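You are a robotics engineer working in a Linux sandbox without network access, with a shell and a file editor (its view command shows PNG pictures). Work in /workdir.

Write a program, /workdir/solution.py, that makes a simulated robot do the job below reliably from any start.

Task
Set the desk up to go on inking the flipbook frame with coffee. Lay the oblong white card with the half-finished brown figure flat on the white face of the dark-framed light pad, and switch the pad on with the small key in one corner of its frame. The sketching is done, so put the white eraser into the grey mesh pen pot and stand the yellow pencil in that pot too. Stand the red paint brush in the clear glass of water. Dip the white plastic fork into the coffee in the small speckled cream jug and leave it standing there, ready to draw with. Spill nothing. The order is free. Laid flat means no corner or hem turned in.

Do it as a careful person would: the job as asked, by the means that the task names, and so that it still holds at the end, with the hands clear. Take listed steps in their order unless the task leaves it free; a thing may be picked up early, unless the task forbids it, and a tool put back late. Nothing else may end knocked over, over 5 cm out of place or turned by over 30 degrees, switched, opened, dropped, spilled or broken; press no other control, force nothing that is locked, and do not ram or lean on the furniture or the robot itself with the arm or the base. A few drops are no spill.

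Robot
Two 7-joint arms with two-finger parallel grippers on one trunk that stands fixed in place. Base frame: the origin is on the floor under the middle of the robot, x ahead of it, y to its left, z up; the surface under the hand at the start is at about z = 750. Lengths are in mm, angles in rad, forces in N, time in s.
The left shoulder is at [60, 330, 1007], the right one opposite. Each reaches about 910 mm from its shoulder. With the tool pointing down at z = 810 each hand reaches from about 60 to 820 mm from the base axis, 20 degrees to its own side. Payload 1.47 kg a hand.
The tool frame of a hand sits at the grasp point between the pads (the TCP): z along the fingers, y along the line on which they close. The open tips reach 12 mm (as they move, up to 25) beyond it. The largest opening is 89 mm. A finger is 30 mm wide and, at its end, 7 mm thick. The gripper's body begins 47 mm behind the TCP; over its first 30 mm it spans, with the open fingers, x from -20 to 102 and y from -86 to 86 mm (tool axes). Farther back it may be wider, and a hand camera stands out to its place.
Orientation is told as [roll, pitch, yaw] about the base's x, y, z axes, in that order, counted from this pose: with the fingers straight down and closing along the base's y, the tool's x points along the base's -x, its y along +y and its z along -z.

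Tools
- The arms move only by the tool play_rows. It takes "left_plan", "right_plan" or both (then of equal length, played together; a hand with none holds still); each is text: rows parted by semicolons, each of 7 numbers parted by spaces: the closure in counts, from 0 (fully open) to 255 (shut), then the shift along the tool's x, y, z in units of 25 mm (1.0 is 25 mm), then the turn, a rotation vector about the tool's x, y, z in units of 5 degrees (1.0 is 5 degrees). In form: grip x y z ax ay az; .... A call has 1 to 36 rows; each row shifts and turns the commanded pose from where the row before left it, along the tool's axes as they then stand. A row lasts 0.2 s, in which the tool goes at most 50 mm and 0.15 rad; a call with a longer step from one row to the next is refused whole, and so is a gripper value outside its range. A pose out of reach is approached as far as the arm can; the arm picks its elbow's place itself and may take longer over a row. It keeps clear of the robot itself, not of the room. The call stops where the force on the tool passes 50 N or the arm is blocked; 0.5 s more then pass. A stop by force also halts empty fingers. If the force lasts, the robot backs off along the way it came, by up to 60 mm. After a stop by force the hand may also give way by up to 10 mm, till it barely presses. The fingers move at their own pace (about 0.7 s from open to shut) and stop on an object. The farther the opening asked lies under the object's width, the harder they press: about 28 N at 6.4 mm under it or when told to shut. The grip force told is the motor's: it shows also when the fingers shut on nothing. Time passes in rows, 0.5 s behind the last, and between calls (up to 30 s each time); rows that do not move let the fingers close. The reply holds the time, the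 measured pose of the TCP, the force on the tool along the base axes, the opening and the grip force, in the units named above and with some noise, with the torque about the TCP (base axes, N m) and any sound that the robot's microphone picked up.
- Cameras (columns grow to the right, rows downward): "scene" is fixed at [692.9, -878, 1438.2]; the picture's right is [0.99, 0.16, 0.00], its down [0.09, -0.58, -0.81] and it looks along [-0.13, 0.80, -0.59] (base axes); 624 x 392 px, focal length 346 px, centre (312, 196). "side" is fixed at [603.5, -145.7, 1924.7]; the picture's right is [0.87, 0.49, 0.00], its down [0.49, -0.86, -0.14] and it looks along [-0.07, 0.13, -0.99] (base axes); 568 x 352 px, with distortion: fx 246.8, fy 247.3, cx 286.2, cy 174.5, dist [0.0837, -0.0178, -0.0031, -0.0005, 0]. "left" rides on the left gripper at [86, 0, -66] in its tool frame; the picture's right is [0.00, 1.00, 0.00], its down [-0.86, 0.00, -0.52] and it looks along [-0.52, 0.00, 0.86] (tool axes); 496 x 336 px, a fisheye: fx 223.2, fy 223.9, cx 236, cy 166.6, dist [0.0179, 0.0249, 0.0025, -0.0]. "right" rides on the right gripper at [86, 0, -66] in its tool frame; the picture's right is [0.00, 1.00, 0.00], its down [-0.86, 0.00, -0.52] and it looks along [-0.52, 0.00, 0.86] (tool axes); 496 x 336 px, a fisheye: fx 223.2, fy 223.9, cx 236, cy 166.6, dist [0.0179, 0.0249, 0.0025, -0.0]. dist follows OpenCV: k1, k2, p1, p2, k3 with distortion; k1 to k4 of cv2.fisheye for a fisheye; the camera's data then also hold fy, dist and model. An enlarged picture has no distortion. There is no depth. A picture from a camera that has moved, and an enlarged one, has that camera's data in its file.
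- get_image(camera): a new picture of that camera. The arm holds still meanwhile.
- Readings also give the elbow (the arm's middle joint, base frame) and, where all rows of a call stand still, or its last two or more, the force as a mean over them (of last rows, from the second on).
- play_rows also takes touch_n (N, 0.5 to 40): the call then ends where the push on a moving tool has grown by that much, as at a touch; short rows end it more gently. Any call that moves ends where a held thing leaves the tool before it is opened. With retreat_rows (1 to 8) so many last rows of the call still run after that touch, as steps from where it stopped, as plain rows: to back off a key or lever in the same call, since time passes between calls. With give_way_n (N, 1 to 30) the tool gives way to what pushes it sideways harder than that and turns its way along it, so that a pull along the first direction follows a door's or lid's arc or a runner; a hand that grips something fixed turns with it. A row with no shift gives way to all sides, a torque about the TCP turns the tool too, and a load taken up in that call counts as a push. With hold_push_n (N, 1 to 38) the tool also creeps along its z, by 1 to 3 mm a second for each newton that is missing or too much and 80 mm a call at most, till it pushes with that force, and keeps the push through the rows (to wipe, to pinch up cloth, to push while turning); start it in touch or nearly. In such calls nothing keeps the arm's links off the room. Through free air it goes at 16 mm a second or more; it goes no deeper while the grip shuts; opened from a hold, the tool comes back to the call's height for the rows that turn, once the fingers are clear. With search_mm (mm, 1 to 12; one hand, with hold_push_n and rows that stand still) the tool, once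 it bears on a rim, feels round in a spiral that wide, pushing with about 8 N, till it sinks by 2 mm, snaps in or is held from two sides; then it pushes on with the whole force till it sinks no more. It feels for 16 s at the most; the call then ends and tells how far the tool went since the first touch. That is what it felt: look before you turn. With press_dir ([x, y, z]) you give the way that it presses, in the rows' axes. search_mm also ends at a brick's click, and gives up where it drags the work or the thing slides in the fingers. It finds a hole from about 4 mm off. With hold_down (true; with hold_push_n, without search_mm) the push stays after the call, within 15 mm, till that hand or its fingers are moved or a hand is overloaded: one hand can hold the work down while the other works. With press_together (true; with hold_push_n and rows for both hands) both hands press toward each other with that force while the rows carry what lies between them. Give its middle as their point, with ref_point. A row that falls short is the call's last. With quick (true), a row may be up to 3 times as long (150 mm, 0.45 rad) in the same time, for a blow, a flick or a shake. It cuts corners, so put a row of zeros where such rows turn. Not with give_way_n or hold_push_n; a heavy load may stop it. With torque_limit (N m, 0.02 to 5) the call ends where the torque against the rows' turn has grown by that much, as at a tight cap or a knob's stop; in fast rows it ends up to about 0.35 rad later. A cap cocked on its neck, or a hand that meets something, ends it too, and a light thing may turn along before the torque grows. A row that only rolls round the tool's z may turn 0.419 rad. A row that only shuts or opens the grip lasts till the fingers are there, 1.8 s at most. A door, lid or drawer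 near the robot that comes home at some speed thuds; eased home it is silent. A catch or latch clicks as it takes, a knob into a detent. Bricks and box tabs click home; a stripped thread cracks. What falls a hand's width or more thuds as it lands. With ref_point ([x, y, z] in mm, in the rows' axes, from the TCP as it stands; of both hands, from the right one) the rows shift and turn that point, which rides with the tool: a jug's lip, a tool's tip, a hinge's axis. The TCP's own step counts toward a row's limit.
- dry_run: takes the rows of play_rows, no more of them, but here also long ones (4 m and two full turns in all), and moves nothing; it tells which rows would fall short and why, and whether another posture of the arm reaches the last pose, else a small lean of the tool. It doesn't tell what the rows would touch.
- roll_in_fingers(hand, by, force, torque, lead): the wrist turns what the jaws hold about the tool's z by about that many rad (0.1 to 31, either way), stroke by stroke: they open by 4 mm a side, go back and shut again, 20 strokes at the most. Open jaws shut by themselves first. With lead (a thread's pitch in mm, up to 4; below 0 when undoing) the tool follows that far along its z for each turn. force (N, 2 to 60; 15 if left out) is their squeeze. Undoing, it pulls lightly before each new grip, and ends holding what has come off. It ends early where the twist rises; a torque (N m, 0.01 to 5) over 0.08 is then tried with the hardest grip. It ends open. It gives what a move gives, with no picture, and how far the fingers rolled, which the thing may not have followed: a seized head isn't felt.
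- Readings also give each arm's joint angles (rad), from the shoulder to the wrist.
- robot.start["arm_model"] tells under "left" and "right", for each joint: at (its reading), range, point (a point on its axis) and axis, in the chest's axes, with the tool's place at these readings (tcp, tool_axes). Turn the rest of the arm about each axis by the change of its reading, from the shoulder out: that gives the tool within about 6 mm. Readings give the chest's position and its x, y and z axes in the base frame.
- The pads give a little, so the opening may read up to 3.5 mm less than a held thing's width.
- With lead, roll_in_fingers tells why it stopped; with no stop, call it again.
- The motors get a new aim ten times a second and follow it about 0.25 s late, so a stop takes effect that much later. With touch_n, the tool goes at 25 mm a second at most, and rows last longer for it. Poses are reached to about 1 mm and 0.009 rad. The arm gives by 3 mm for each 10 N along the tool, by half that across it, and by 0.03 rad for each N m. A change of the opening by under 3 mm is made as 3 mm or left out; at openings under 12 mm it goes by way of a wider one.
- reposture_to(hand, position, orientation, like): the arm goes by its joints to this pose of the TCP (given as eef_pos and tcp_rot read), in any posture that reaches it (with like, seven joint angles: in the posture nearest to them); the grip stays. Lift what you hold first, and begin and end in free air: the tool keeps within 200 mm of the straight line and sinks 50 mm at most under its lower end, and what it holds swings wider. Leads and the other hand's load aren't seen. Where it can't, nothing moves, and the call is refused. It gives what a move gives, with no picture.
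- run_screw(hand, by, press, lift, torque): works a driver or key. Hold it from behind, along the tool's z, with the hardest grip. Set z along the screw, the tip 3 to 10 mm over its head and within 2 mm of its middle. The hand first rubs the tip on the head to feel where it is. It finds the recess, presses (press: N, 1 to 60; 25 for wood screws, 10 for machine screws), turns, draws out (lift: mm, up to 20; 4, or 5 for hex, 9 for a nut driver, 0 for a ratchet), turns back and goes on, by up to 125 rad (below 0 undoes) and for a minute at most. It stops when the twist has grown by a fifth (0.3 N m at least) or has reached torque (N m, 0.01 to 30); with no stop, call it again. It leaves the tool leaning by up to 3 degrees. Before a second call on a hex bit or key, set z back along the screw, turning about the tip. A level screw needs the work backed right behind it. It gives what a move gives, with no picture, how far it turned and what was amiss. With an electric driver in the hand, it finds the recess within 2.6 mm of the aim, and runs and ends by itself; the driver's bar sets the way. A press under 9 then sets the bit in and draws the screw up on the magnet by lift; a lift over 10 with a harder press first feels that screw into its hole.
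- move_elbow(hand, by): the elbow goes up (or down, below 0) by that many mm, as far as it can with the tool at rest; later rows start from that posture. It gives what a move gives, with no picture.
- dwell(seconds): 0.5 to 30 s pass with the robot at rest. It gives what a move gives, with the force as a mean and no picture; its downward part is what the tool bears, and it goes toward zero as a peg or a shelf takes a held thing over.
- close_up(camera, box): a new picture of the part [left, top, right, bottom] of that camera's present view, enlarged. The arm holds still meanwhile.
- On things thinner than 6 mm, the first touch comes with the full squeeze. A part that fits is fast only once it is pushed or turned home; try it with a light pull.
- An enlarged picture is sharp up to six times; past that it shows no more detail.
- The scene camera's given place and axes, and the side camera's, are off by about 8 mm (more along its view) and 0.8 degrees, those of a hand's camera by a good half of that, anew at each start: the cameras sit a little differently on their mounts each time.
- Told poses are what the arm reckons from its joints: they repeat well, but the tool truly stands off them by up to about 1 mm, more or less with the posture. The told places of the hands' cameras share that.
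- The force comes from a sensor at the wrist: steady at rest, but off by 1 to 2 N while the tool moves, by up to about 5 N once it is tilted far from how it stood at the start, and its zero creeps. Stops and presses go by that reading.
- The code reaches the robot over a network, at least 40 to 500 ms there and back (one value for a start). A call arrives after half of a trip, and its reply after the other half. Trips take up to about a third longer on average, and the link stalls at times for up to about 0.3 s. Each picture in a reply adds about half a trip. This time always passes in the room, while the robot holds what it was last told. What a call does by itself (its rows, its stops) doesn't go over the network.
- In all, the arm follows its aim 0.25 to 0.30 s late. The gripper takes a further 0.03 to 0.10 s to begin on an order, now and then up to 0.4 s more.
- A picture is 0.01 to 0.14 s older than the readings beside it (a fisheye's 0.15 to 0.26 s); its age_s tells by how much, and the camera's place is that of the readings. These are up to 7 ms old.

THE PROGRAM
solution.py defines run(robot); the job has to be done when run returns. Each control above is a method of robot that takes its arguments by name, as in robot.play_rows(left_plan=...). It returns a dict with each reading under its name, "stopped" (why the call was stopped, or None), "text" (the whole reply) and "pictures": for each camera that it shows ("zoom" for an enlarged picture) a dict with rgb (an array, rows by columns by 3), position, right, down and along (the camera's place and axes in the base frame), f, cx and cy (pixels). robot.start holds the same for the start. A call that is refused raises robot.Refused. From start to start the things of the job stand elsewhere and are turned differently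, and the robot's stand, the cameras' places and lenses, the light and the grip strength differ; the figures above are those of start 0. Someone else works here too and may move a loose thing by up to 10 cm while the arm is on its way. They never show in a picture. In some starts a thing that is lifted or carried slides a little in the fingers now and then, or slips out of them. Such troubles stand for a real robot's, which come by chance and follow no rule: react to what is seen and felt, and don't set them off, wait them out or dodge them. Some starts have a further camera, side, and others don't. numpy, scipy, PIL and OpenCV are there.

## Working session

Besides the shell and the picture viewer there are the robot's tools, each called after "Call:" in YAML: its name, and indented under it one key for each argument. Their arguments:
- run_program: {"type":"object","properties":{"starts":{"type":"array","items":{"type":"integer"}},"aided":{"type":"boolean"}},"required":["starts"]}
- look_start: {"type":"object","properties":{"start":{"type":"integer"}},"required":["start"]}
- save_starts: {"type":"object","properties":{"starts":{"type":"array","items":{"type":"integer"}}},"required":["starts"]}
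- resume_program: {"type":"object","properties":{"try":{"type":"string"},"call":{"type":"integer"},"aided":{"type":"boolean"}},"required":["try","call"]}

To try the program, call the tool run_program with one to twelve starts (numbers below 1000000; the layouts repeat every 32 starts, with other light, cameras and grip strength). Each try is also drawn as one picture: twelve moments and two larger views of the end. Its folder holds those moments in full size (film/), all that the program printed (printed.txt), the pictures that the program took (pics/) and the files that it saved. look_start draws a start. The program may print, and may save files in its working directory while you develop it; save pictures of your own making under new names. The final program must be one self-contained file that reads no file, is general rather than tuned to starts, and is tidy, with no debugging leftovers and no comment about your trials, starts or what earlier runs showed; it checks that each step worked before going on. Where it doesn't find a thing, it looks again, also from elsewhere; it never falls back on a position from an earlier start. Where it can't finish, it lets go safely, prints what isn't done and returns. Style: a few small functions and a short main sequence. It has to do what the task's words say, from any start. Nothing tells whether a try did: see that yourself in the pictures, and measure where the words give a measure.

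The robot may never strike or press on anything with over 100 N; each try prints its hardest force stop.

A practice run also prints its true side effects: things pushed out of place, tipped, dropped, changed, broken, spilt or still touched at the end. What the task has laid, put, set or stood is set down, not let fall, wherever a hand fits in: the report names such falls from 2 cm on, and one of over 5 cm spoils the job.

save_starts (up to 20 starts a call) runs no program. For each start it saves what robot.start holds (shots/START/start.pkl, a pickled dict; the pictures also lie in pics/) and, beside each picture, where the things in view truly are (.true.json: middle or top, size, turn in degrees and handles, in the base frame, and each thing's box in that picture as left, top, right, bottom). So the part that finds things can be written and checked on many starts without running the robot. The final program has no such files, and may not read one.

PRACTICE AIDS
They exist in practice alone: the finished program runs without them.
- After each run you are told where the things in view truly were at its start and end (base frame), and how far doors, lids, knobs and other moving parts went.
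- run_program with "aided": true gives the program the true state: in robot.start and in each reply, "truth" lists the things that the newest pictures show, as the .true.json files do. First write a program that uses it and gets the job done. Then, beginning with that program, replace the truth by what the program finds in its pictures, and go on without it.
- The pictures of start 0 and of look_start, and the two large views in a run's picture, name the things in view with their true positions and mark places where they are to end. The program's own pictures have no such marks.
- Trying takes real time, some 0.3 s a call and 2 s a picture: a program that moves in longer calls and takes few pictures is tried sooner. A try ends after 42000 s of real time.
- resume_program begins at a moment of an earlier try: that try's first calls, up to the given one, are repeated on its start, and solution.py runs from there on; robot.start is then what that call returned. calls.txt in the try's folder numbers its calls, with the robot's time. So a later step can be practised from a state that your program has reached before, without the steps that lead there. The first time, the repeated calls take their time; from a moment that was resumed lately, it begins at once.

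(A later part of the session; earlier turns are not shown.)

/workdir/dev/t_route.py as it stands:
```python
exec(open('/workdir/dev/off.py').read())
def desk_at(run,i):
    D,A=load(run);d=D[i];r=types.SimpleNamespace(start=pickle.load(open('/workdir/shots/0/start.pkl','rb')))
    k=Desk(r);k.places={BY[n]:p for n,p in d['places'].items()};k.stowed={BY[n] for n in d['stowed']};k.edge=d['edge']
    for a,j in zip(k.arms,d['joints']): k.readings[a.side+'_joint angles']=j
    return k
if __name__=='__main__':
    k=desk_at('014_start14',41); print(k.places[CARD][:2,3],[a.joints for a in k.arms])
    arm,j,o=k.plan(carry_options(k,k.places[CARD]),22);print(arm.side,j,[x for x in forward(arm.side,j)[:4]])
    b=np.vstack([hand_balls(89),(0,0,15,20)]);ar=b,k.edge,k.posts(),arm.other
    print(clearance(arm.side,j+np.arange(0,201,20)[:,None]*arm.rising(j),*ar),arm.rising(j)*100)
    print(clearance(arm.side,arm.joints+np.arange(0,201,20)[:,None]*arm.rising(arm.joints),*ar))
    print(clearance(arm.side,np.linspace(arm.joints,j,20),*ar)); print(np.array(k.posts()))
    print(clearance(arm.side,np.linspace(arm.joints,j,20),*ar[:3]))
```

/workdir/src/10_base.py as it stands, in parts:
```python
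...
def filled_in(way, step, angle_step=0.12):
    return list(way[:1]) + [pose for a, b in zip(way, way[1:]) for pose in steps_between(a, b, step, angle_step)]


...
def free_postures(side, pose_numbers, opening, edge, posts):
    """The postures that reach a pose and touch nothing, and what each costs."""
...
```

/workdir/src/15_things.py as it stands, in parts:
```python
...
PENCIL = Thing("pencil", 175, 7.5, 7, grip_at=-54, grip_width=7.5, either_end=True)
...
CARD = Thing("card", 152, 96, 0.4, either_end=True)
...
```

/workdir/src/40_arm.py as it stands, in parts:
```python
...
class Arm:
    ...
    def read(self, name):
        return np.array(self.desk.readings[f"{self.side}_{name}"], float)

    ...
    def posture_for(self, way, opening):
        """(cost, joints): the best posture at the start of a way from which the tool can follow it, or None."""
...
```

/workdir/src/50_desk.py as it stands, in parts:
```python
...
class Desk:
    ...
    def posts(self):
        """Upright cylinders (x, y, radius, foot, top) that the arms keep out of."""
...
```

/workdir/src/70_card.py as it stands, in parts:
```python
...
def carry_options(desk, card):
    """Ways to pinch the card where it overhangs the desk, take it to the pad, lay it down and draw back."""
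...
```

View /workdir/view/a.png

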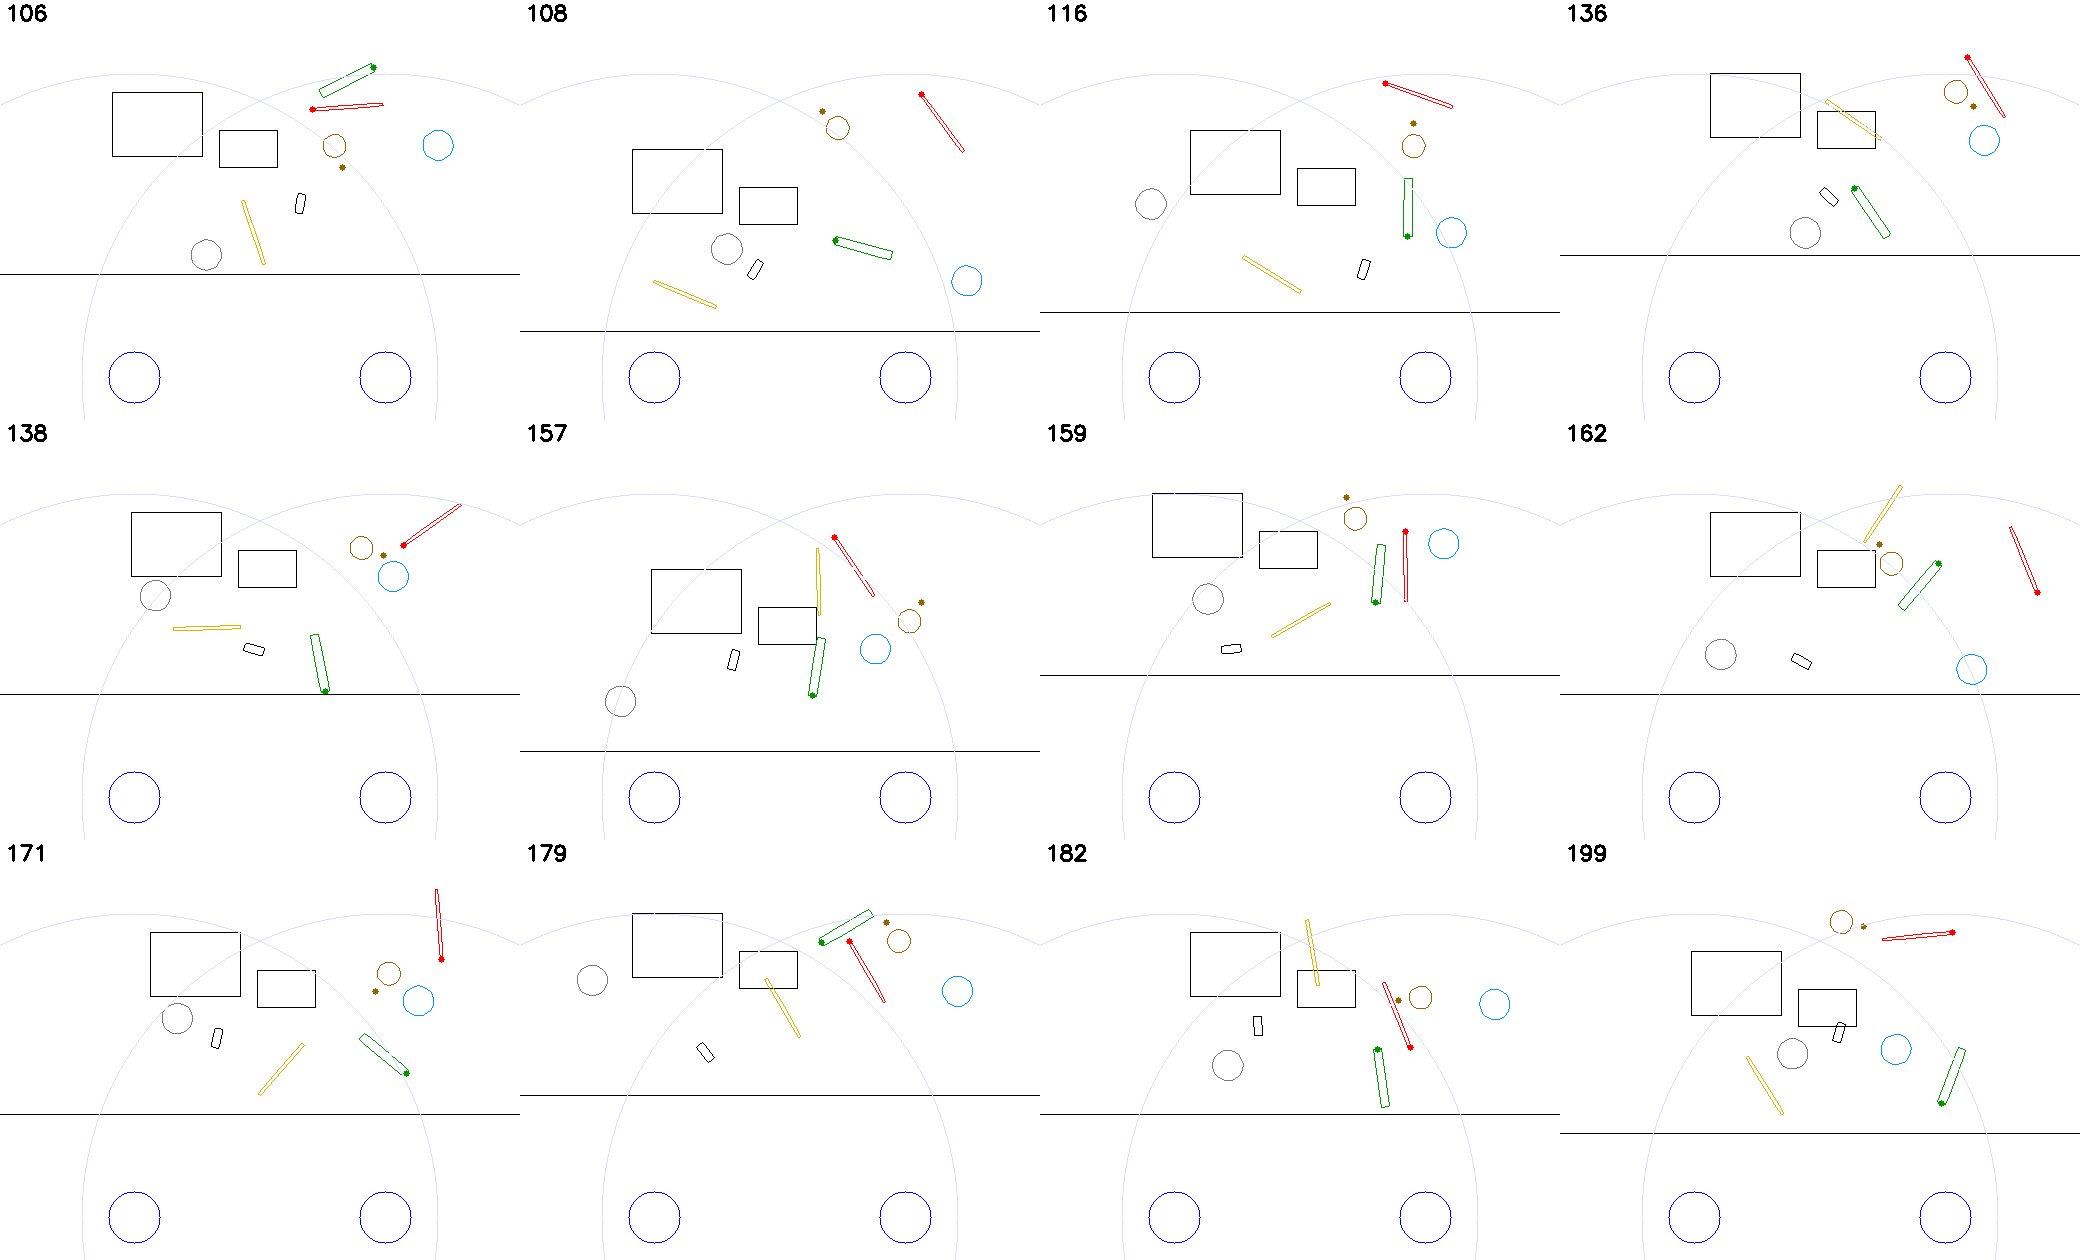

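Call:
run_program:
  starts: [13,14,17,18,19,1]

```text
start 13: the program ran to its end; ended at 567 s after 361 calls; force stops 0; side effects: none; picture: runs/017_start13/film.png
truly, at the start (base frame, mm): half-inked card middle [610.0, -20.0, 750.0], its own corners [[562.0, 56.0, 750.0], [562.0, -96.0, 750.0], [658.0, -96.0, 750.0], [658.0, 56.0, 750.0]], 100% lying open; light pad face top [675.0, 220.0, 759.0], turned -90.0 degrees; eraser middle [512.0, -121.0, 755.0], turned -37.0 degrees; pen pot middle [541.0, 42.0, 799.0], turned -101.0 degrees; pencil middle [363.0, 50.0, 754.0], turned 101.0 degrees; paint brush middle [680.0, -465.0, 753.0], turned 119.0 degrees; rinsing glass middle [361.0, -202.0, 796.0], turned 106.0 degrees; stained plastic fork middle [735.0, -24.0, 756.0], turned 67.0 degrees; small coffee jug middle [606.0, -285.0, 790.0], turned 34.0 degrees
truly, at the end (base frame, mm): half-inked card middle [675.0, 220.0, 759.0], its own corners [[627.0, 297.0, 759.0], [626.0, 145.0, 759.0], [722.0, 144.0, 759.0], [723.0, 296.0, 759.0]], 100% lying open; light pad face top [675.0, 220.0, 759.0], turned -90.0 degrees; light pad power key middle [753.0, 117.0, 759.0], slid to -0.0 (shut 0.0, open 2.0); eraser middle [510.0, 58.0, 759.0], turned -59.0 degrees; pen pot middle [515.0, 49.0, 799.0], turned -103.0 degrees; pencil middle [507.0, 61.0, 825.0], turned 119.0 degrees; paint brush middle [344.0, -182.0, 834.0], turned 127.0 degrees; rinsing glass middle [361.0, -202.0, 796.0], turned 106.0 degrees; stained plastic fork middle [584.0, -277.0, 822.0], turned 120.0 degrees; small coffee jug middle [606.0, -285.0, 790.0], turned 34.0 degrees
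truly, parts that move: light pad power key slides from 0 (shut) to 2 (open) mm: -0 at the start, -0 to 1 on the way, -0 at the end; lens flap turns from 0 (shut) to 150 (open) degrees: 0 at the start, 0 to 0 on the way, 0 at the end; camera power dial turns from 0 (shut) to 60 (open) degrees: 0 at the start, 0 to 0 on the way, 0 at the end; camera carriage slides from -160 (shut) to 40 (open) mm: -0.1 at the start, -0.1 to -0.1 on the way, -0.1 at the end; key lamp switch turns from -8 (shut) to 8 (open) degrees: 8 at the start, 8 to 8 on the way, 8 at the end; green clip tab turns from 0 (shut) to 32 (open) degrees: -0 at the start, -0 to -0 on the way, -0 at the end; desk fan speed dial turns from 0 (shut) to 120 (open) degrees: 0 at the start, 0 to 0 on the way, 0 at the end; desk fan vanes turns from 0 (shut) to 180 (open) degrees: 0 at the start, 0 to 0 on the way, 0 at the end

start 14: the program ran to its end; ended at 718 s after 394 calls; force stops 0; side effects: none; picture: runs/017_start14/film.png
truly, at the start (base frame, mm): half-inked card middle [510.0, 30.0, 750.0], its own corners [[462.0, 106.0, 750.0], [462.0, -46.0, 750.0], [558.0, -46.0, 750.0], [558.0, 106.0, 750.0]], 100% lying open; light pad face top [575.0, 270.0, 759.0], turned -90.0 degrees; eraser middle [258.0, 4.0, 755.0], turned 27.0 degrees; pen pot middle [358.0, 343.0, 799.0], turned -150.0 degrees; pencil middle [372.0, 116.0, 754.0], turned 33.0 degrees; paint brush middle [780.0, -333.0, 753.0], turned -126.0 degrees; rinsing glass middle [447.0, -454.0, 796.0], turned 6.0 degrees; stained plastic fork middle [583.0, -59.0, 756.0], turned 131.0 degrees; small coffee jug middle [598.0, -252.0, 790.0], turned -6.0 degrees; light pad middle [575.0, 270.0, 754.0], turned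 -90.0 degrees
truly, at the end (base frame, mm): half-inked card middle [203.0, 110.0, 750.0], its own corners [[159.0, 188.0, 750.0], [151.0, 36.0, 750.0], [248.0, 32.0, 750.0], [255.0, 184.0, 750.0]], 100% lying open; light pad face top [575.0, 270.0, 759.0], turned -90.0 degrees; light pad power key middle [653.0, 167.0, 759.0], slid to -0.0 (shut 0.0, open 2.0); eraser middle [367.0, 347.0, 773.0], turned 32.0 degrees; pen pot middle [358.0, 341.0, 799.0], turned -149.0 degrees; pencil middle [365.0, 354.0, 825.0], turned 61.0 degrees; paint brush middle [472.0, -463.0, 835.0], turned -30.0 degrees; rinsing glass middle [447.0, -454.0, 796.0], turned 6.0 degrees; stained plastic fork middle [574.0, -234.0, 822.0], turned 121.0 degrees; small coffee jug middle [598.0, -252.0, 790.0], turned -6.0 degrees; paper napkin middle [520.0, -600.0, 750.0], its own corners [[443.0, -550.0, 750.0], [470.0, -677.0, 750.0], [597.0, -650.0, 751.0], [570.0, -523.0, 751.0]], 100% lying open; light pad middle [575.0, 270.0, 754.0], turned -90.0 degrees
truly, parts that move: light pad power key slides from 0 (shut) to 2 (open) mm: -0 at the start, -0 to 0.9 on the way, -0 at the end; lens flap turns from 0 (shut) to 150 (open) degrees: 0 at the start, 0 to 0 on the way, 0 at the end; shutter button slides from 0 (shut) to 3 (open) mm: -0 at the start, -0 to -0 on the way, -0 at the end; camera carriage slides from -160 (shut) to 40 (open) mm: -0.1 at the start, -0.1 to -0.1 on the way, -0.1 at the end; camera power dial turns from 0 (shut) to 60 (open) degrees: 0 at the start, 0 to 0 on the way, 0 at the end; key lamp switch turns from -8 (shut) to 8 (open) degrees: 8 at the start, 8 to 8 on the way, 8 at the end; green clip tab turns from 0 (shut) to 32 (open) degrees: -0 at the start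, -0 to -0 on the way, -0 at the end; dial turns from 0 (shut) to 355 (open) degrees: 0 at the start, 0 to 0 on the way, 0 at the end
Not done: laying the card on the pad (no arm can get there).

start 17: the program ran to its end; ended at 552 s after 267 calls; force stops 0; side effects: none; picture: runs/017_start17/film.png
truly, at the start (base frame, mm): half-inked card middle [660.0, -20.0, 750.0], its own corners [[612.0, 56.0, 750.0], [612.0, -96.0, 750.0], [708.0, -96.0, 750.0], [708.0, 56.0, 750.0]], 100% lying open; light pad face top [725.0, 220.0, 759.0], turned -90.0 degrees; eraser middle [600.0, 28.0, 755.0], turned 90.0 degrees; pen pot middle [384.0, 365.0, 799.0], turned -126.0 degrees; pencil middle [562.0, -79.0, 754.0], turned 35.0 degrees; paint brush middle [591.0, -346.0, 753.0], turned 81.0 degrees; rinsing glass middle [602.0, -504.0, 796.0], turned 91.0 degrees; stained plastic fork middle [416.0, -279.0, 756.0], turned -4.0 degrees; small coffee jug middle [779.0, -79.0, 790.0], turned 142.0 degrees
truly, at the end (base frame, mm): half-inked card middle [726.0, 222.0, 759.0], its own corners [[678.0, 298.0, 759.0], [678.0, 145.0, 759.0], [775.0, 146.0, 759.0], [774.0, 298.0, 759.0]], 100% lying open; light pad face top [725.0, 220.0, 759.0], turned -90.0 degrees; light pad power key middle [803.0, 117.0, 759.0], slid to -0.0 (shut 0.0, open 2.0); eraser middle [383.0, 374.0, 759.0], turned 87.0 degrees; pen pot middle [382.0, 365.0, 799.0], turned -127.0 degrees; pencil middle [372.0, 346.0, 836.0], turned 64.0 degrees; paint brush middle [601.0, -478.0, 834.0], turned 91.0 degrees; rinsing glass middle [602.0, -504.0, 796.0], turned 91.0 degrees; stained plastic fork middle [808.0, -100.0, 821.0], turned -31.0 degrees; small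 coffee jug middle [779.0, -79.0, 790.0], turned 142.0 degrees
truly, parts that move: light pad power key slides from 0 (shut) to 2 (open) mm: -0 at the start, -0 to 0.9 on the way, -0 at the end; lens flap turns from 0 (shut) to 150 (open) degrees: 0 at the start, 0 to 0 on the way, 0 at the end; camera power dial turns from 0 (shut) to 60 (open) degrees: 0 at the start, 0 to 0 on the way, 0 at the end; camera carriage slides from -160 (shut) to 40 (open) mm: -0.1 at the start, -0.1 to -0.1 on the way, -0.1 at the end; key lamp switch turns from -8 (shut) to 8 (open) degrees: 8 at the start, 8 to 8 on the way, 8 at the end; green clip tab turns from 0 (shut) to 32 (open) degrees: -0 at the start, -0 to -0 on the way, -0 at the end; desk fan vanes turns from 0 (shut) to 180 (open) degrees: 0 at the start, 0 to 0 on the way, 0 at the end; desk fan speed dial turns from 0 (shut) to 120 (open) degrees: 0 at the start, 0 to 0 on the way, 0 at the end

start 18: the program ran to its end; ended at 533 s after 356 calls; force stops 0; side effects: none; picture: runs/017_start18/film.png
truly, at the start (base frame, mm): half-inked card middle [660.0, -70.0, 750.0], its own corners [[612.0, 6.0, 750.0], [612.0, -146.0, 750.0], [708.0, -146.0, 750.0], [708.0, 6.0, 750.0]], 100% lying open; light pad face top [725.0, 170.0, 759.0], turned -90.0 degrees; eraser middle [383.0, -216.0, 755.0], turned -84.0 degrees; pen pot middle [569.0, 120.0, 799.0], turned -17.0 degrees; pencil middle [469.0, 59.0, 754.0], turned 95.0 degrees; paint brush middle [806.0, -403.0, 753.0], turned -44.0 degrees; rinsing glass middle [567.0, -382.0, 796.0], turned -94.0 degrees; stained plastic fork middle [519.0, -252.0, 756.0], turned -109.0 degrees; small coffee jug middle [776.0, -76.0, 790.0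], turned 6.0 degrees; light pad middle [725.0, 170.0, 754.0], turned -90.0 degrees
truly, at the end (base frame, mm): half-inked card middle [353.0, -22.0, 750.0], its own corners [[299.0, 50.0, 750.0], [310.0, -102.0, 750.0], [406.0, -95.0, 750.0], [395.0, 57.0, 750.0]], 100% lying open; light pad face top [725.0, 170.0, 759.0], turned -90.0 degrees; light pad power key middle [803.0, 67.0, 759.0], slid to -0.0 (shut 0.0, open 2.0); eraser middle [567.0, 130.0, 759.0], turned -90.0 degrees; pen pot middle [566.0, 120.0, 799.0], turned -17.0 degrees; pencil middle [572.0, 98.0, 836.0], turned 93.0 degrees; paint brush middle [563.0, -408.0, 835.0], turned -90.0 degrees; rinsing glass middle [567.0, -382.0, 796.0], turned -94.0 degrees; stained plastic fork middle [777.0, -88.0, 822.0], turned -36.0 degrees; small coffee jug middle [776.0, -76.0, 790.0], turned 6.0 degrees
truly, parts that move: lens flap turns from 0 (shut) to 150 (open) degrees: 0 at the start, 0 to 0 on the way, 0 at the end; camera power dial turns from 0 (shut) to 60 (open) degrees: 0 at the start, 0 to 0 on the way, 0 at the end; camera carriage slides from -160 (shut) to 40 (open) mm: -0.1 at the start, -0.1 to -0.1 on the way, -0.1 at the end; light pad power key slides from 0 (shut) to 2 (open) mm: -0 at the start, -0 to 0.1 on the way, -0 at the end; key lamp switch turns from -8 (shut) to 8 (open) degrees: 8 at the start, 8 to 8 on the way, 8 at the end; green clip tab turns from 0 (shut) to 32 (open) degrees: -0 at the start, -0 to -0 on the way, -0 at the end; dial turns from 0 (shut) to 355 (open) degrees: 0 at the start, 0 to 0 on the way, 0 at the end; desk fan speed dial turns from 0 (shut) to 120 (open) degrees: 0 at the start, 0 to 0 on the way, 0 at the end
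Not done: laying the card on the pad (no arm can get there).

start 19: the program ran to its end; ended at 437 s after 269 calls; force stops 0; side effects: none; picture: runs/017_start19/film.png
truly, at the start (base frame, mm): half-inked card middle [610.0, -70.0, 750.0], its own corners [[562.0, 6.0, 750.0], [562.0, -146.0, 750.0], [658.0, -146.0, 750.0], [658.0, 6.0, 750.0]], 100% lying open; light pad face top [675.0, 170.0, 759.0], turned -90.0 degrees; eraser middle [518.0, -46.0, 755.0], turned -156.0 degrees; pen pot middle [598.0, 384.0, 799.0], turned -9.0 degrees; pencil middle [471.0, 45.0, 754.0], turned 147.0 degrees; paint brush middle [671.0, -476.0, 753.0], turned 70.0 degrees; rinsing glass middle [475.0, -486.0, 796.0], turned 132.0 degrees; stained plastic fork middle [385.0, -304.0, 756.0], turned -6.0 degrees; small coffee jug middle [734.0, -166.0, 790.0], turned -71.0 degrees
truly, at the end (base frame, mm): half-inked card middle [677.0, 169.0, 759.0], its own corners [[630.0, 245.0, 759.0], [629.0, 93.0, 759.0], [725.0, 92.0, 759.0], [726.0, 245.0, 759.0]], 100% lying open; light pad face top [675.0, 170.0, 759.0], turned -90.0 degrees; light pad power key middle [753.0, 67.0, 759.0], slid to -0.0 (shut 0.0, open 2.0); eraser middle [591.0, 377.0, 759.0], turned -147.0 degrees; pen pot middle [598.0, 383.0, 799.0], turned -10.0 degrees; pencil middle [601.0, 398.0, 825.0], turned 89.0 degrees; paint brush middle [490.0, -464.0, 834.0], turned 59.0 degrees; rinsing glass middle [475.0, -486.0, 796.0], turned 132.0 degrees; stained plastic fork middle [745.0, -162.0, 822.0], turned -33.0 degrees; small coffee jug middle [734.0, -166.0, 790.0], turned -71.0 degrees
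truly, parts that move: lens flap turns from 0 (shut) to 150 (open) degrees: 0 at the start, 0 to 0 on the way, 0 at the end; shutter button slides from 0 (shut) to 3 (open) mm: -0 at the start, -0 to -0 on the way, -0 at the end; camera power dial turns from 0 (shut) to 60 (open) degrees: 0 at the start, 0 to 0 on the way, 0 at the end; camera carriage slides from -160 (shut) to 40 (open) mm: -0.1 at the start, -0.1 to -0.1 on the way, -0.1 at the end; key lamp switch turns from -8 (shut) to 8 (open) degrees: 8 at the start, 8 to 8 on the way, 8 at the end; light pad power key slides from 0 (shut) to 2 (open) mm: -0 at the start, -0 to 0.9 on the way, -0 at the end; green clip tab turns from 0 (shut) to 32 (open) degrees: -0 at the start, -0 to -0 on the way, -0 at the end; desk fan speed dial turns from 0 (shut) to 120 (open) degrees: 0 at the start, 0 to 0 on the way, 0 at the end

start 1: the program ran to its end; ended at 463 s after 291 calls; force stops 0; side effects: none; picture: runs/017_start1/film.png
truly, at the start (base frame, mm): half-inked card middle [660.0, -20.0, 750.0], its own corners [[612.0, 56.0, 750.0], [612.0, -96.0, 750.0], [708.0, -96.0, 750.0], [708.0, 56.0, 750.0]], 100% lying open; light pad face top [725.0, 220.0, 759.0], turned -90.0 degrees; eraser middle [449.0, 130.0, 755.0], turned -168.0 degrees; pen pot middle [437.0, 309.0, 799.0], turned 127.0 degrees; pencil middle [486.0, -38.0, 754.0], turned 140.0 degrees; paint brush middle [751.0, -455.0, 753.0], turned -82.0 degrees; rinsing glass middle [609.0, -430.0, 796.0], turned -177.0 degrees; stained plastic fork middle [437.0, -206.0, 756.0], turned -143.0 degrees; small coffee jug middle [677.0, -260.0, 790.0], turned 108.0 degrees
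truly, at the end (base frame, mm): half-inked card middle [724.0, 219.0, 759.0], its own corners [[674.0, 293.0, 759.0], [678.0, 141.0, 759.0], [775.0, 144.0, 759.0], [770.0, 296.0, 759.0]], 100% lying open; light pad face top [725.0, 220.0, 759.0], turned -90.0 degrees; light pad power key middle [803.0, 117.0, 759.0], slid to -0.0 (shut 0.0, open 2.0); eraser middle [446.0, 312.0, 759.0], turned -161.0 degrees; pen pot middle [437.0, 308.0, 799.0], turned 128.0 degrees; pencil middle [427.0, 320.0, 825.0], turned 122.0 degrees; paint brush middle [606.0, -456.0, 834.0], turned -90.0 degrees; rinsing glass middle [609.0, -430.0, 796.0], turned -177.0 degrees; stained plastic fork middle [697.0, -285.0, 822.0], turned -32.0 degrees; small coffee jug middle [677.0, -260.0, 790.0], turned 108.0 degrees
truly, parts that move: light pad power key slides from 0 (shut) to 2 (open) mm: -0 at the start, -0 to 0.9 on the way, -0 at the end; lens flap turns from 0 (shut) to 150 (open) degrees: 0 at the start, 0 to 0 on the way, 0 at the end; camera power dial turns from 0 (shut) to 60 (open) degrees: 0 at the start, 0 to 0 on the way, 0 at the end; camera carriage slides from -160 (shut) to 40 (open) mm: -0.1 at the start, -0.1 to -0.1 on the way, -0.1 at the end; key lamp switch turns from -8 (shut) to 8 (open) degrees: 8 at the start, 8 to 8 on the way, 8 at the end; green clip tab turns from 0 (shut) to 32 (open) degrees: -0 at the start, -0 to -0 on the way, -0 at the end; desk fan speed dial turns from 0 (shut) to 120 (open) degrees: 0 at the start, 0 to 0 on the way, 0 at the end; dial turns from 0 (shut) to 355 (open) degrees: 0 at the start, 0 to 0 on the way, 0 at the end
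```

```bash
cd /workdir && grep -nE "lit|FAILED|HEARD|PLAN|press_key|dry_run|light pad|edge|find card" runs/017_start18/notes.txt | cut -c1-230 | head -70; echo; grep -nE "FAILED|HEARD|card|dry_run|edge" runs/017_start14/notes.txt | cut -c1-260 | head -40
```

```text
1:[31s c26 #7] find light pad take_stock 0.86 [724. 169.  90.] 
2:[31s c26 #7] find card take_stock 0.6 [661.4 -71.   90. ] 
13:[79s c39 #10] edge 330.0 pad-395 329.0 [array([ 4. , -0.5, -1.3]), array([-0.1,  2.6,  1.1])]
14:[87s c45 #11] find light pad locate 0.8 [724.  169.4  90. ] 
15:[87s c45 #11] shows_pad_lit  False
16:[93s c47 #11] PLAN ('press_key', None) left tilt 30.0 pen 1.05 [ 0.2  1.   0.2  1.   0.3  0.8 -2.6]
17:[94s c48 #11]   move press_key  [-0.1  0.3 -0.4] F [ 0.6  0.5 -0.5] w 0.0
19:[99s c50 #11]   move press_key touch [ 0.5  0.3 11.8] F [-0.1  0.4  0.3] w 0.0
20:[107s c55 #12] find light pad locate 0.87 [724.4 169.4 -90. ] 
21:[107s c55 #12] shows_pad_lit  True
25:[125s c64 #14] PLAN ('carry_home', 'eraser') right tilt 60.0 pen 0.75 [ 0.9  0.4 -0.   2.2 -0.7  1.5  2.7]
38:[192s c107 #19] PLAN ('bring_within_reach', 'fork') right tilt 5.0 pen 0.29 [ 0.1  0.2  0.1  2.2  0.1  0.7 -1.1]
43:[206s c121 #20] FAILED move stopped in row 4 (right hand): the held thing left the tool; the commanded pose is now the measured one
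48:[226s c132 #22] FAILED call it found no way there; nothing moved
49:[237s c138 #22] PLAN ('carry_home', 'fork') right tilt 14.0 pen 3.01 [ 0.9  0.3 -0.9  2.3  0.7  0.8 -2. ]
64:[293s c178 #28] PLAN ('bring_within_reach', 'brush') right tilt 25.0 pen 1.64 [-0.   1.2 -0.1  0.7 -0.2  0.9  0.8]
66:[294s c180 #29] FAILED stow the brush is no longer where it was
71:[309s c191 #31] PLAN ('bring_within_reach', 'brush') right tilt 25.0 pen 1.64 [-0.   1.2 -0.1  0.7 -0.2  0.9  0.8]
80:[342s c218 #34] PLAN ('carry_home', 'brush') right tilt 14.0 pen 2.88 [-0.1  0.6 -0.   1.6  0.3  0.8 -1.1]
95:[394s c256 #40] PLAN ('carry_home', 'pencil') left tilt 55.0 pen 0.34 [ 1.1  1.2 -0.5  0.8 -0.2  1.9  2.4]
107:[434s c286 #45] find card locate 0.99 [659.6 -71.6  89.9] 
110:[450s c293 #45] PLAN ('slide_card', None) right tilt 32.0 pen 1.12 [ 0.5  0.9  0.   1.1  2.7 -0.7  0.8]
111:[451s c295 #46] find card confirm 0.96 [661.  -71.4  89.9] 
113:[471s c303 #47] find card locate 0.98 [352.8 -23.4  94.1] 
116:[471s c303 #47] FAILED approach no arm can get there
117:[474s c306 #48] find card locate 0.98 [352.6 -23.6  94.1] 
120:[474s c306 #48] FAILED approach no arm can get there
121:[476s c309 #49] find card locate 0.98 [352.8 -23.8  94.1] 
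124:[476s c309 #49] FAILED approach no arm can get there
125:[478s c312 #50] find card locate 0.98 [352.6 -23.6  94.1] 
128:[478s c312 #50] FAILED approach no arm can get there
129:[481s c315 #51] find card locate 0.98 [352.8 -23.8 -85.9] 
132:[481s c315 #51] FAILED approach no arm can get there
133:[488s c320 #52] find light pad locate 0.87 [723.8 168.8  90. ] 
134:[488s c320 #52] shows_pad_lit  True
143:[520s c342 #57] find card locate 0.98 [353.  -23.6  94.1] 
146:[520s c342 #57] FAILED approach no arm can get there
147:[522s c345 #58] find card locate 0.98 [352.8 -23.8  94.1] 
150:[522s c345 #58] FAILED approach no arm can get there
151:[525s c348 #59] find card locate 0.98 [353.  -23.6 -85.9] 
154:[525s c348 #59] FAILED approach no arm can get there
155:[527s c351 #60] find card locate 0.98 [352.8 -23.8  94.1] 
158:[527s c351 #60] FAILED approach no arm can get there
159:[530s c354 #61] find card locate 0.98 [353.  -23.6 -85.9] 
162:[530s c354 #61] FAILED approach no arm can get there

2:[38s c28 #7] find card take_stock 0.61 [510.6  30.   89.6] 
13:[83s c39 #10] edge 180.0 pad-395 179.2 [array([1.2, 7. , 3.5]), array([ 0.5,  2.3, -2.6])]
80:[354s c205 #36] find card locate 0.98 [512.4  33.8  92.2] 
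81:[354s c205 #36] card_on_pad  -216.29
82:[354s c205 #36] card_on_pad  -216.29
83:[364s c210 #36] PLAN ('slide_card', None) right tilt 6.0 pen 0.21 [ 0.7  0.5 -0.1  1.8 -0.   0.8  0.7]
84:[366s c212 #37] find card confirm 0.94 [512.6  34.6  91.7] 
85:[370s c214 #37]   move slide_card touch [ 0.2 -0.7  5.6] F [0.7 0.3 0.5] w 60.8
86:[391s c222 #38] find card locate 0.98 [201.4 110.   87.2] 
87:[391s c222 #38] card_on_pad  -380.0
88:[391s c222 #38] card_on_pad  -380.0
89:[399s c226 #38] dry_run left hand would fall short: row 4, 5 (row 4: the arm would meet the robot's body; short by 18.0 mm and 0.0 rad; another 
90:[404s c228 #38] dry_run left hand would fall short: row 4, 5 (row 4: the arm would meet the robot's body; short by 18.0 mm and 0.0 rad; another 
91:[408s c230 #38] dry_run left hand would fall short: row 4, 5 (row 4: the arm would meet the robot's body; short by 18.0 mm and 0.0 rad; another 
92:[413s c232 #38] dry_run left hand would fall short: row 4, 5 (row 4: the arm would meet the robot's body; short by 18.0 mm and 0.0 rad; another 
93:[413s c232 #38] FAILED approach no arm can get there
94:[422s c237 #39] find card locate 0.98 [201.8 109.8  87.3] 
95:[422s c237 #39] card_on_pad  -379.62
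96:[422s c237 #39] card_on_pad  -379.62
97:[430s c241 #39] dry_run left hand would fall short: row 4, 5 (row 4: the arm would meet the robot's body; short by 18.0 mm and 0.0 rad; another 
98:[435s c243 #39] dry_run left hand would fall short: row 4, 5 (row 4: the arm would meet the robot's body; short by 18.0 mm and 0.0 rad; another 
99:[439s c245 #39] dry_run left hand would fall short: row 4, 5, 6, 7, 8, 9, 10, 11, 12 (row 4: the arm would meet the robot's body; short by 18.0 
100:[444s c247 #39] dry_run left hand would fall short: row 4, 5 (row 4: the arm would meet the robot's body; short by 18.0 mm and 0.0 rad; another 
101:[444s c247 #39] FAILED approach no arm can get there
102:[453s c252 #40] find card locate 0.98 [201.6 109.6  87.2] 
103:[453s c252 #40] card_on_pad  -379.95
104:[453s c252 #40] card_on_pad  -379.95
105:[461s c256 #40] dry_run left hand would fall short: row 4, 5 (row 4: the arm would meet the robot's body; short by 19.0 mm and 0.0 rad; another 
106:[465s c258 #40] dry_run left hand would fall short: row 4, 5, 6, 7, 8, 9, 10, 11, 12, 13 (row 4: the arm would meet the robot's body; short by 1
107:[470s c260 #40] dry_run left hand would fall short: row 4, 5 (row 4: the arm would meet the robot's body; short by 18.0 mm and 0.0 rad; another 
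108:[475s c262 #40] dry_run left hand would fall short: row 4, 5 (row 4: the arm would meet the robot's body; short by 18.0 mm and 0.0 rad; another 
109:[475s c262 #40] FAILED approach no arm can get there
110:[484s c267 #41] find card locate 0.98 [201.8 109.8  87.2] 
111:[484s c267 #41] card_on_pad  -379.69
112:[484s c267 #41] card_on_pad  -379.69
113:[492s c271 #41] dry_run left hand would fall short: row 4, 5 (row 4: the arm would meet the robot's body; short by 18.0 mm and 0.0 rad; another 
114:[497s c273 #41] dry_run left hand would fall short: row 4, 5 (row 4: the arm would meet the robot's body; short by 18.0 mm and 0.0 rad; another 
115:[501s c275 #41] dry_run left hand would fall short: row 4, 5, 6, 7, 8, 9, 10, 11, 12 (row 4: the arm would meet the robot's body; short by 18.0 
116:[506s c277 #41] dry_run left hand would fall short: row 4, 5 (row 4: the arm would meet the robot's body; short by 18.0 mm and 0.0 rad; another 
117:[506s c277 #41] FAILED approach no arm can get there
```

View /workdir/runs/017_start18/film.png

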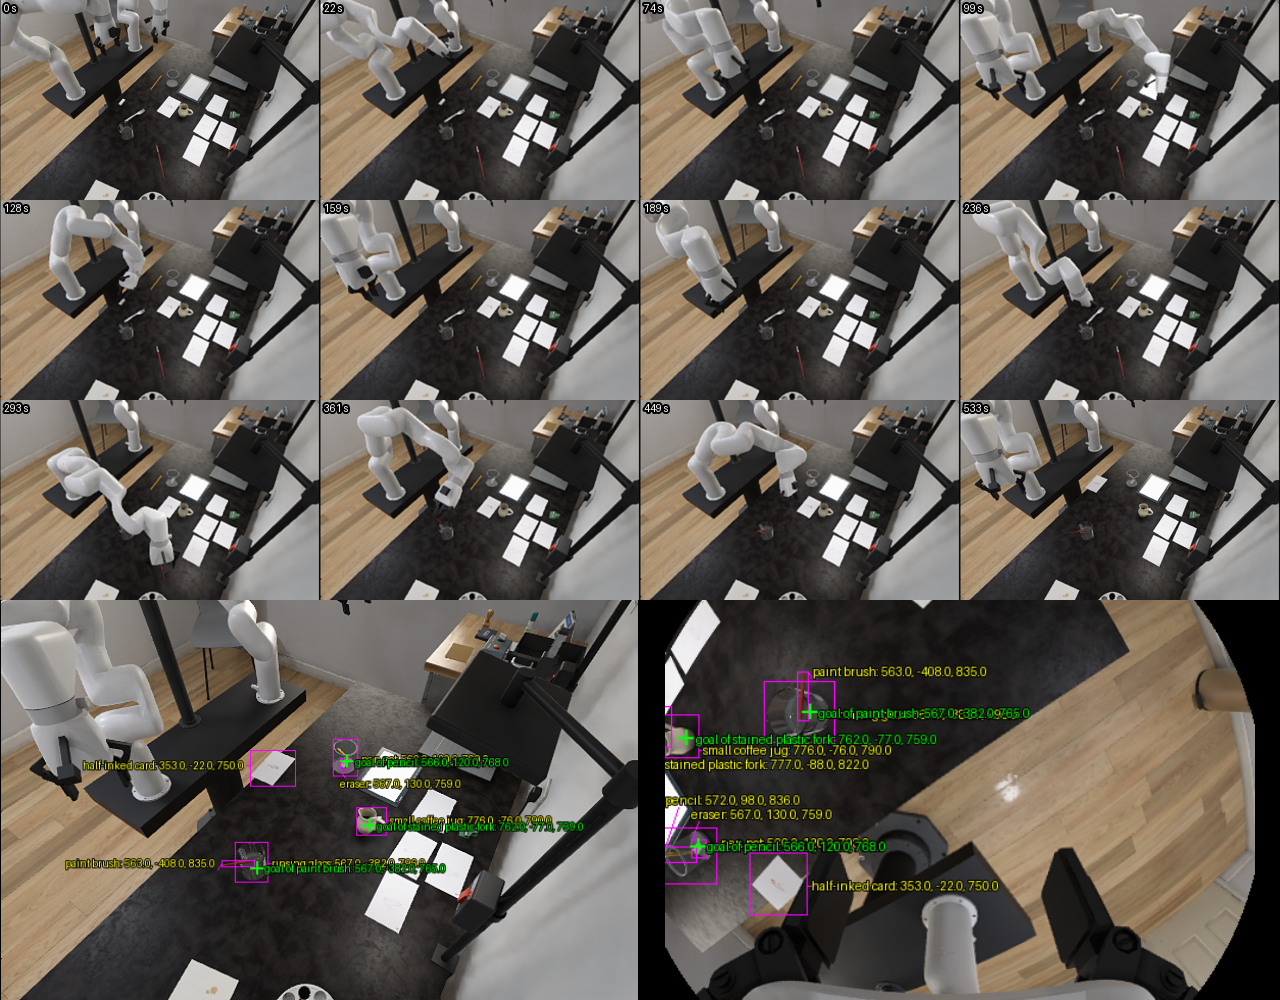

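```bash
cd /workdir && cat >> dev/t_route.py <<'E'
E
cat > dev/why.py <<'E'
exec(open('/workdir/dev/t_route.py').read().split("if __name__")[0])
def why(desk,options,opening,fill=True):
    for o in options:
        way=filled_in(o.way,70,.3) if fill else o.way
        print(round(o.penalty,2),[''.join(str(min(9,(len(free_postures(a.side,tuple(p.flat),opening,desk.edge,desk.posts())[0])+9)//10)) for p in way) for a in desk.arms],[bool(a.posture_for(o.way,opening)) for a in desk.arms])
E
cat > /tmp/t.py <<'E'
exec(open('/workdir/dev/why.py').read())
k=desk_at('017_start18',48)
why(k,carry_options(k,k.places[CARD]),22)
k.stowed.discard(PENCIL);print()
why(k,carry_options(k,k.places[CARD]),22)
E
python /tmp/t.py; sed -n 48,52p runs/017_start18/calls.txt | cut -c1-300; sed -n 222,228p runs/017_start14/calls.txt | cut -c1-200; sed -n 36,62p runs/017_start18/notes.txt
```

```text
0.85 ['998655799999999990000', '999997999999998880000'] [False, False]
1.37 ['998655799999999990000', '999997999999999990000'] [False, False]
1.37 ['998655799999999990000', '999997999999975000000'] [False, False]
1.9 ['998655799999999990000', '999997999999999990000'] [False, False]
1.9 ['998655799999999990009', '999997999999560000000'] [False, False]
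2.42 ['998655799999999780000', '999997999999999890000'] [False, False]
2.42 ['9986557999999999990099', '9999979999998600000000'] [False, False]
2.94 ['998655799999997000000', '999997999999999566600'] [False, False]
2.94 ['9986557999999999678877', '9999979999994400000000'] [False, False]
0.85 ['998655799999999990000', '999998999999999890000'] [False, False]
1.37 ['998655799999999990000', '999998999999999990000'] [False, False]
1.37 ['998655799999999990000', '999998999999999000000'] [False, False]
1.9 ['998655799999999780000', '999998999999999990000'] [False, False]
1.9 ['998655799999999999999', '999998999999790000000'] [False, False]
2.42 ['998655799999997450000', '999998999999999890000'] [False, False]
2.42 ['9986557999999999999999', '9999989999999900000000'] [False, False]
2.94 ['998655799999975000000', '999998999999999540000'] [False, False]
2.94 ['9986557999999999999999', '9999989999997700000000'] [False, False]

0.85 ['998655799999999999000', '999997999999998887000'] [False, False]
1.37 ['998655799999999999000', '999997999999999999000'] [False, False]
1.37 ['998655799999999999000', '999997999999975000000'] [False, False]
1.9 ['998655799999999999000', '999997999999999999000'] [False, False]
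1.9 ['998655799999999999009', '999997999999560000000'] [False, False]
2.42 ['998655799999999788880', '999997999999999899990'] [False, False]
2.42 ['9986557999999999999999', '9999979999998600000000'] [True, False]
2.94 ['998655799999997000000', '999997999999999566600'] [False, False]
2.94 ['9986557999999999678877', '9999979999994400000000'] [False, False]
0.85 ['998655799999999999000', '999998999999999899000'] [False, False]
1.37 ['998655799999999999000', '999998999999999999000'] [False, False]
1.37 ['998655799999999999909', '999998999999999000000'] [False, False]
1.9 ['998655799999999789000', '999998999999999999000'] [False, False]
1.9 ['998655799999999999999', '999998999999790000000'] [False, False]
2.42 ['998655799999997455000', '999998999999999899000'] [False, False]
2.42 ['9986557999999999999999', '9999989999999900000000'] [False, False]
2.94 ['998655799999975000000', '999998999999999543200'] [False, False]
2.94 ['9986557999999999999999', '9999989999997700000000'] [False, False]
48 94.4 s play_rows
49 96.1 s play_rows
50 98.8 s play_rows
51 100.5 s play_rows
52 104.2 s reposture_to
222 391.4 s close_up
223 394.0 s reposture_to
224 397.4 s reposture_to
225 398.9 s reposture_to
226 399.1 s dry_run
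227 403.5 s reposture_to
228 403.7 s dry_run
[172s c96 #18] is_home fork False
[183s c102 #19] find fork locate 0.96 [ 518.4 -254.    71.2] 
[192s c107 #19] PLAN ('bring_within_reach', 'fork') right tilt 5.0 pen 0.29 [ 0.1  0.2  0.1  2.2  0.1  0.7 -1.1]
[193s c109 #20] find fork confirm 0.94 [ 519.2 -253.2   71. ] 
[197s c111 #20]   move touch_down  [-0.5 -0.5 -0.7] F [-0.2  0.2 -0.4] w 33.2
[204s c119 #20]   settle -0.64
[205s c120 #20]   move pick_up  [ 3.  -0.4  4.8] F [0.4 0.  8.3] w 12.4
[206s c121 #20] FAILED move stopped in row 4 (right hand): the held thing left the tool; the commanded pose is now the measured one
[211s c122 #20]   move let_go  [ 0.2 -0.2  1.3] F [-0.2  0.2 -0.5] w 0.0
[215s c126 #21] find jug locate 0.94 [760.6 -80.    3.9] 
[215s c126 #21] is_home fork False
[226s c132 #22] find fork locate 0.96 [ 519.6 -248.2   85.6] 
[226s c132 #22] FAILED call it found no way there; nothing moved
[237s c138 #22] PLAN ('carry_home', 'fork') right tilt 14.0 pen 3.01 [ 0.9  0.3 -0.9  2.3  0.7  0.8 -2. ]
[238s c140 #23] find fork confirm 0.97 [ 520.4 -248.8   85.3] 
[241s c142 #23]   move touch_down  [ 0.4 -0.7 -0.1] F [-0.1  0.2 -0.7] w 33.6
[248s c150 #23]   settle -0.42
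[249s c151 #23]   move pick_up  [ 0.6 -0.9  1.3] F [-0.4 -0.3  0.6] w 12.8
[257s c154 #24] find jug confirm 0.0 [ 736.2 -195.6 -106.9] 
[263s c156 #24]   move stand_in  [ 0.3 -0.8  0.7] F [-1.6  1.1  0.8] w 12.8
[265s c157 #24]   move stand_in touch [ 0.3 -1.   9.6] F [-1.6  1.   1.3] w 12.8
[266s c159 #25] find jug confirm 0.2 [763.4 -79.2  -4.7] 
[269s c160 #25]   move stand_in  [-0.4  0.6 -0.9] F [-1.2  0.7  0.7] w 12.8
[279s c168 #26] find jug locate 0.81 [760.6 -79.6   3.7] 
[279s c168 #26] is_home fork True
[286s c173 #27] find glass locate 0.35 [ 566.8 -381.4 -179.4] 
[286s c173 #27] is_home brush False
```

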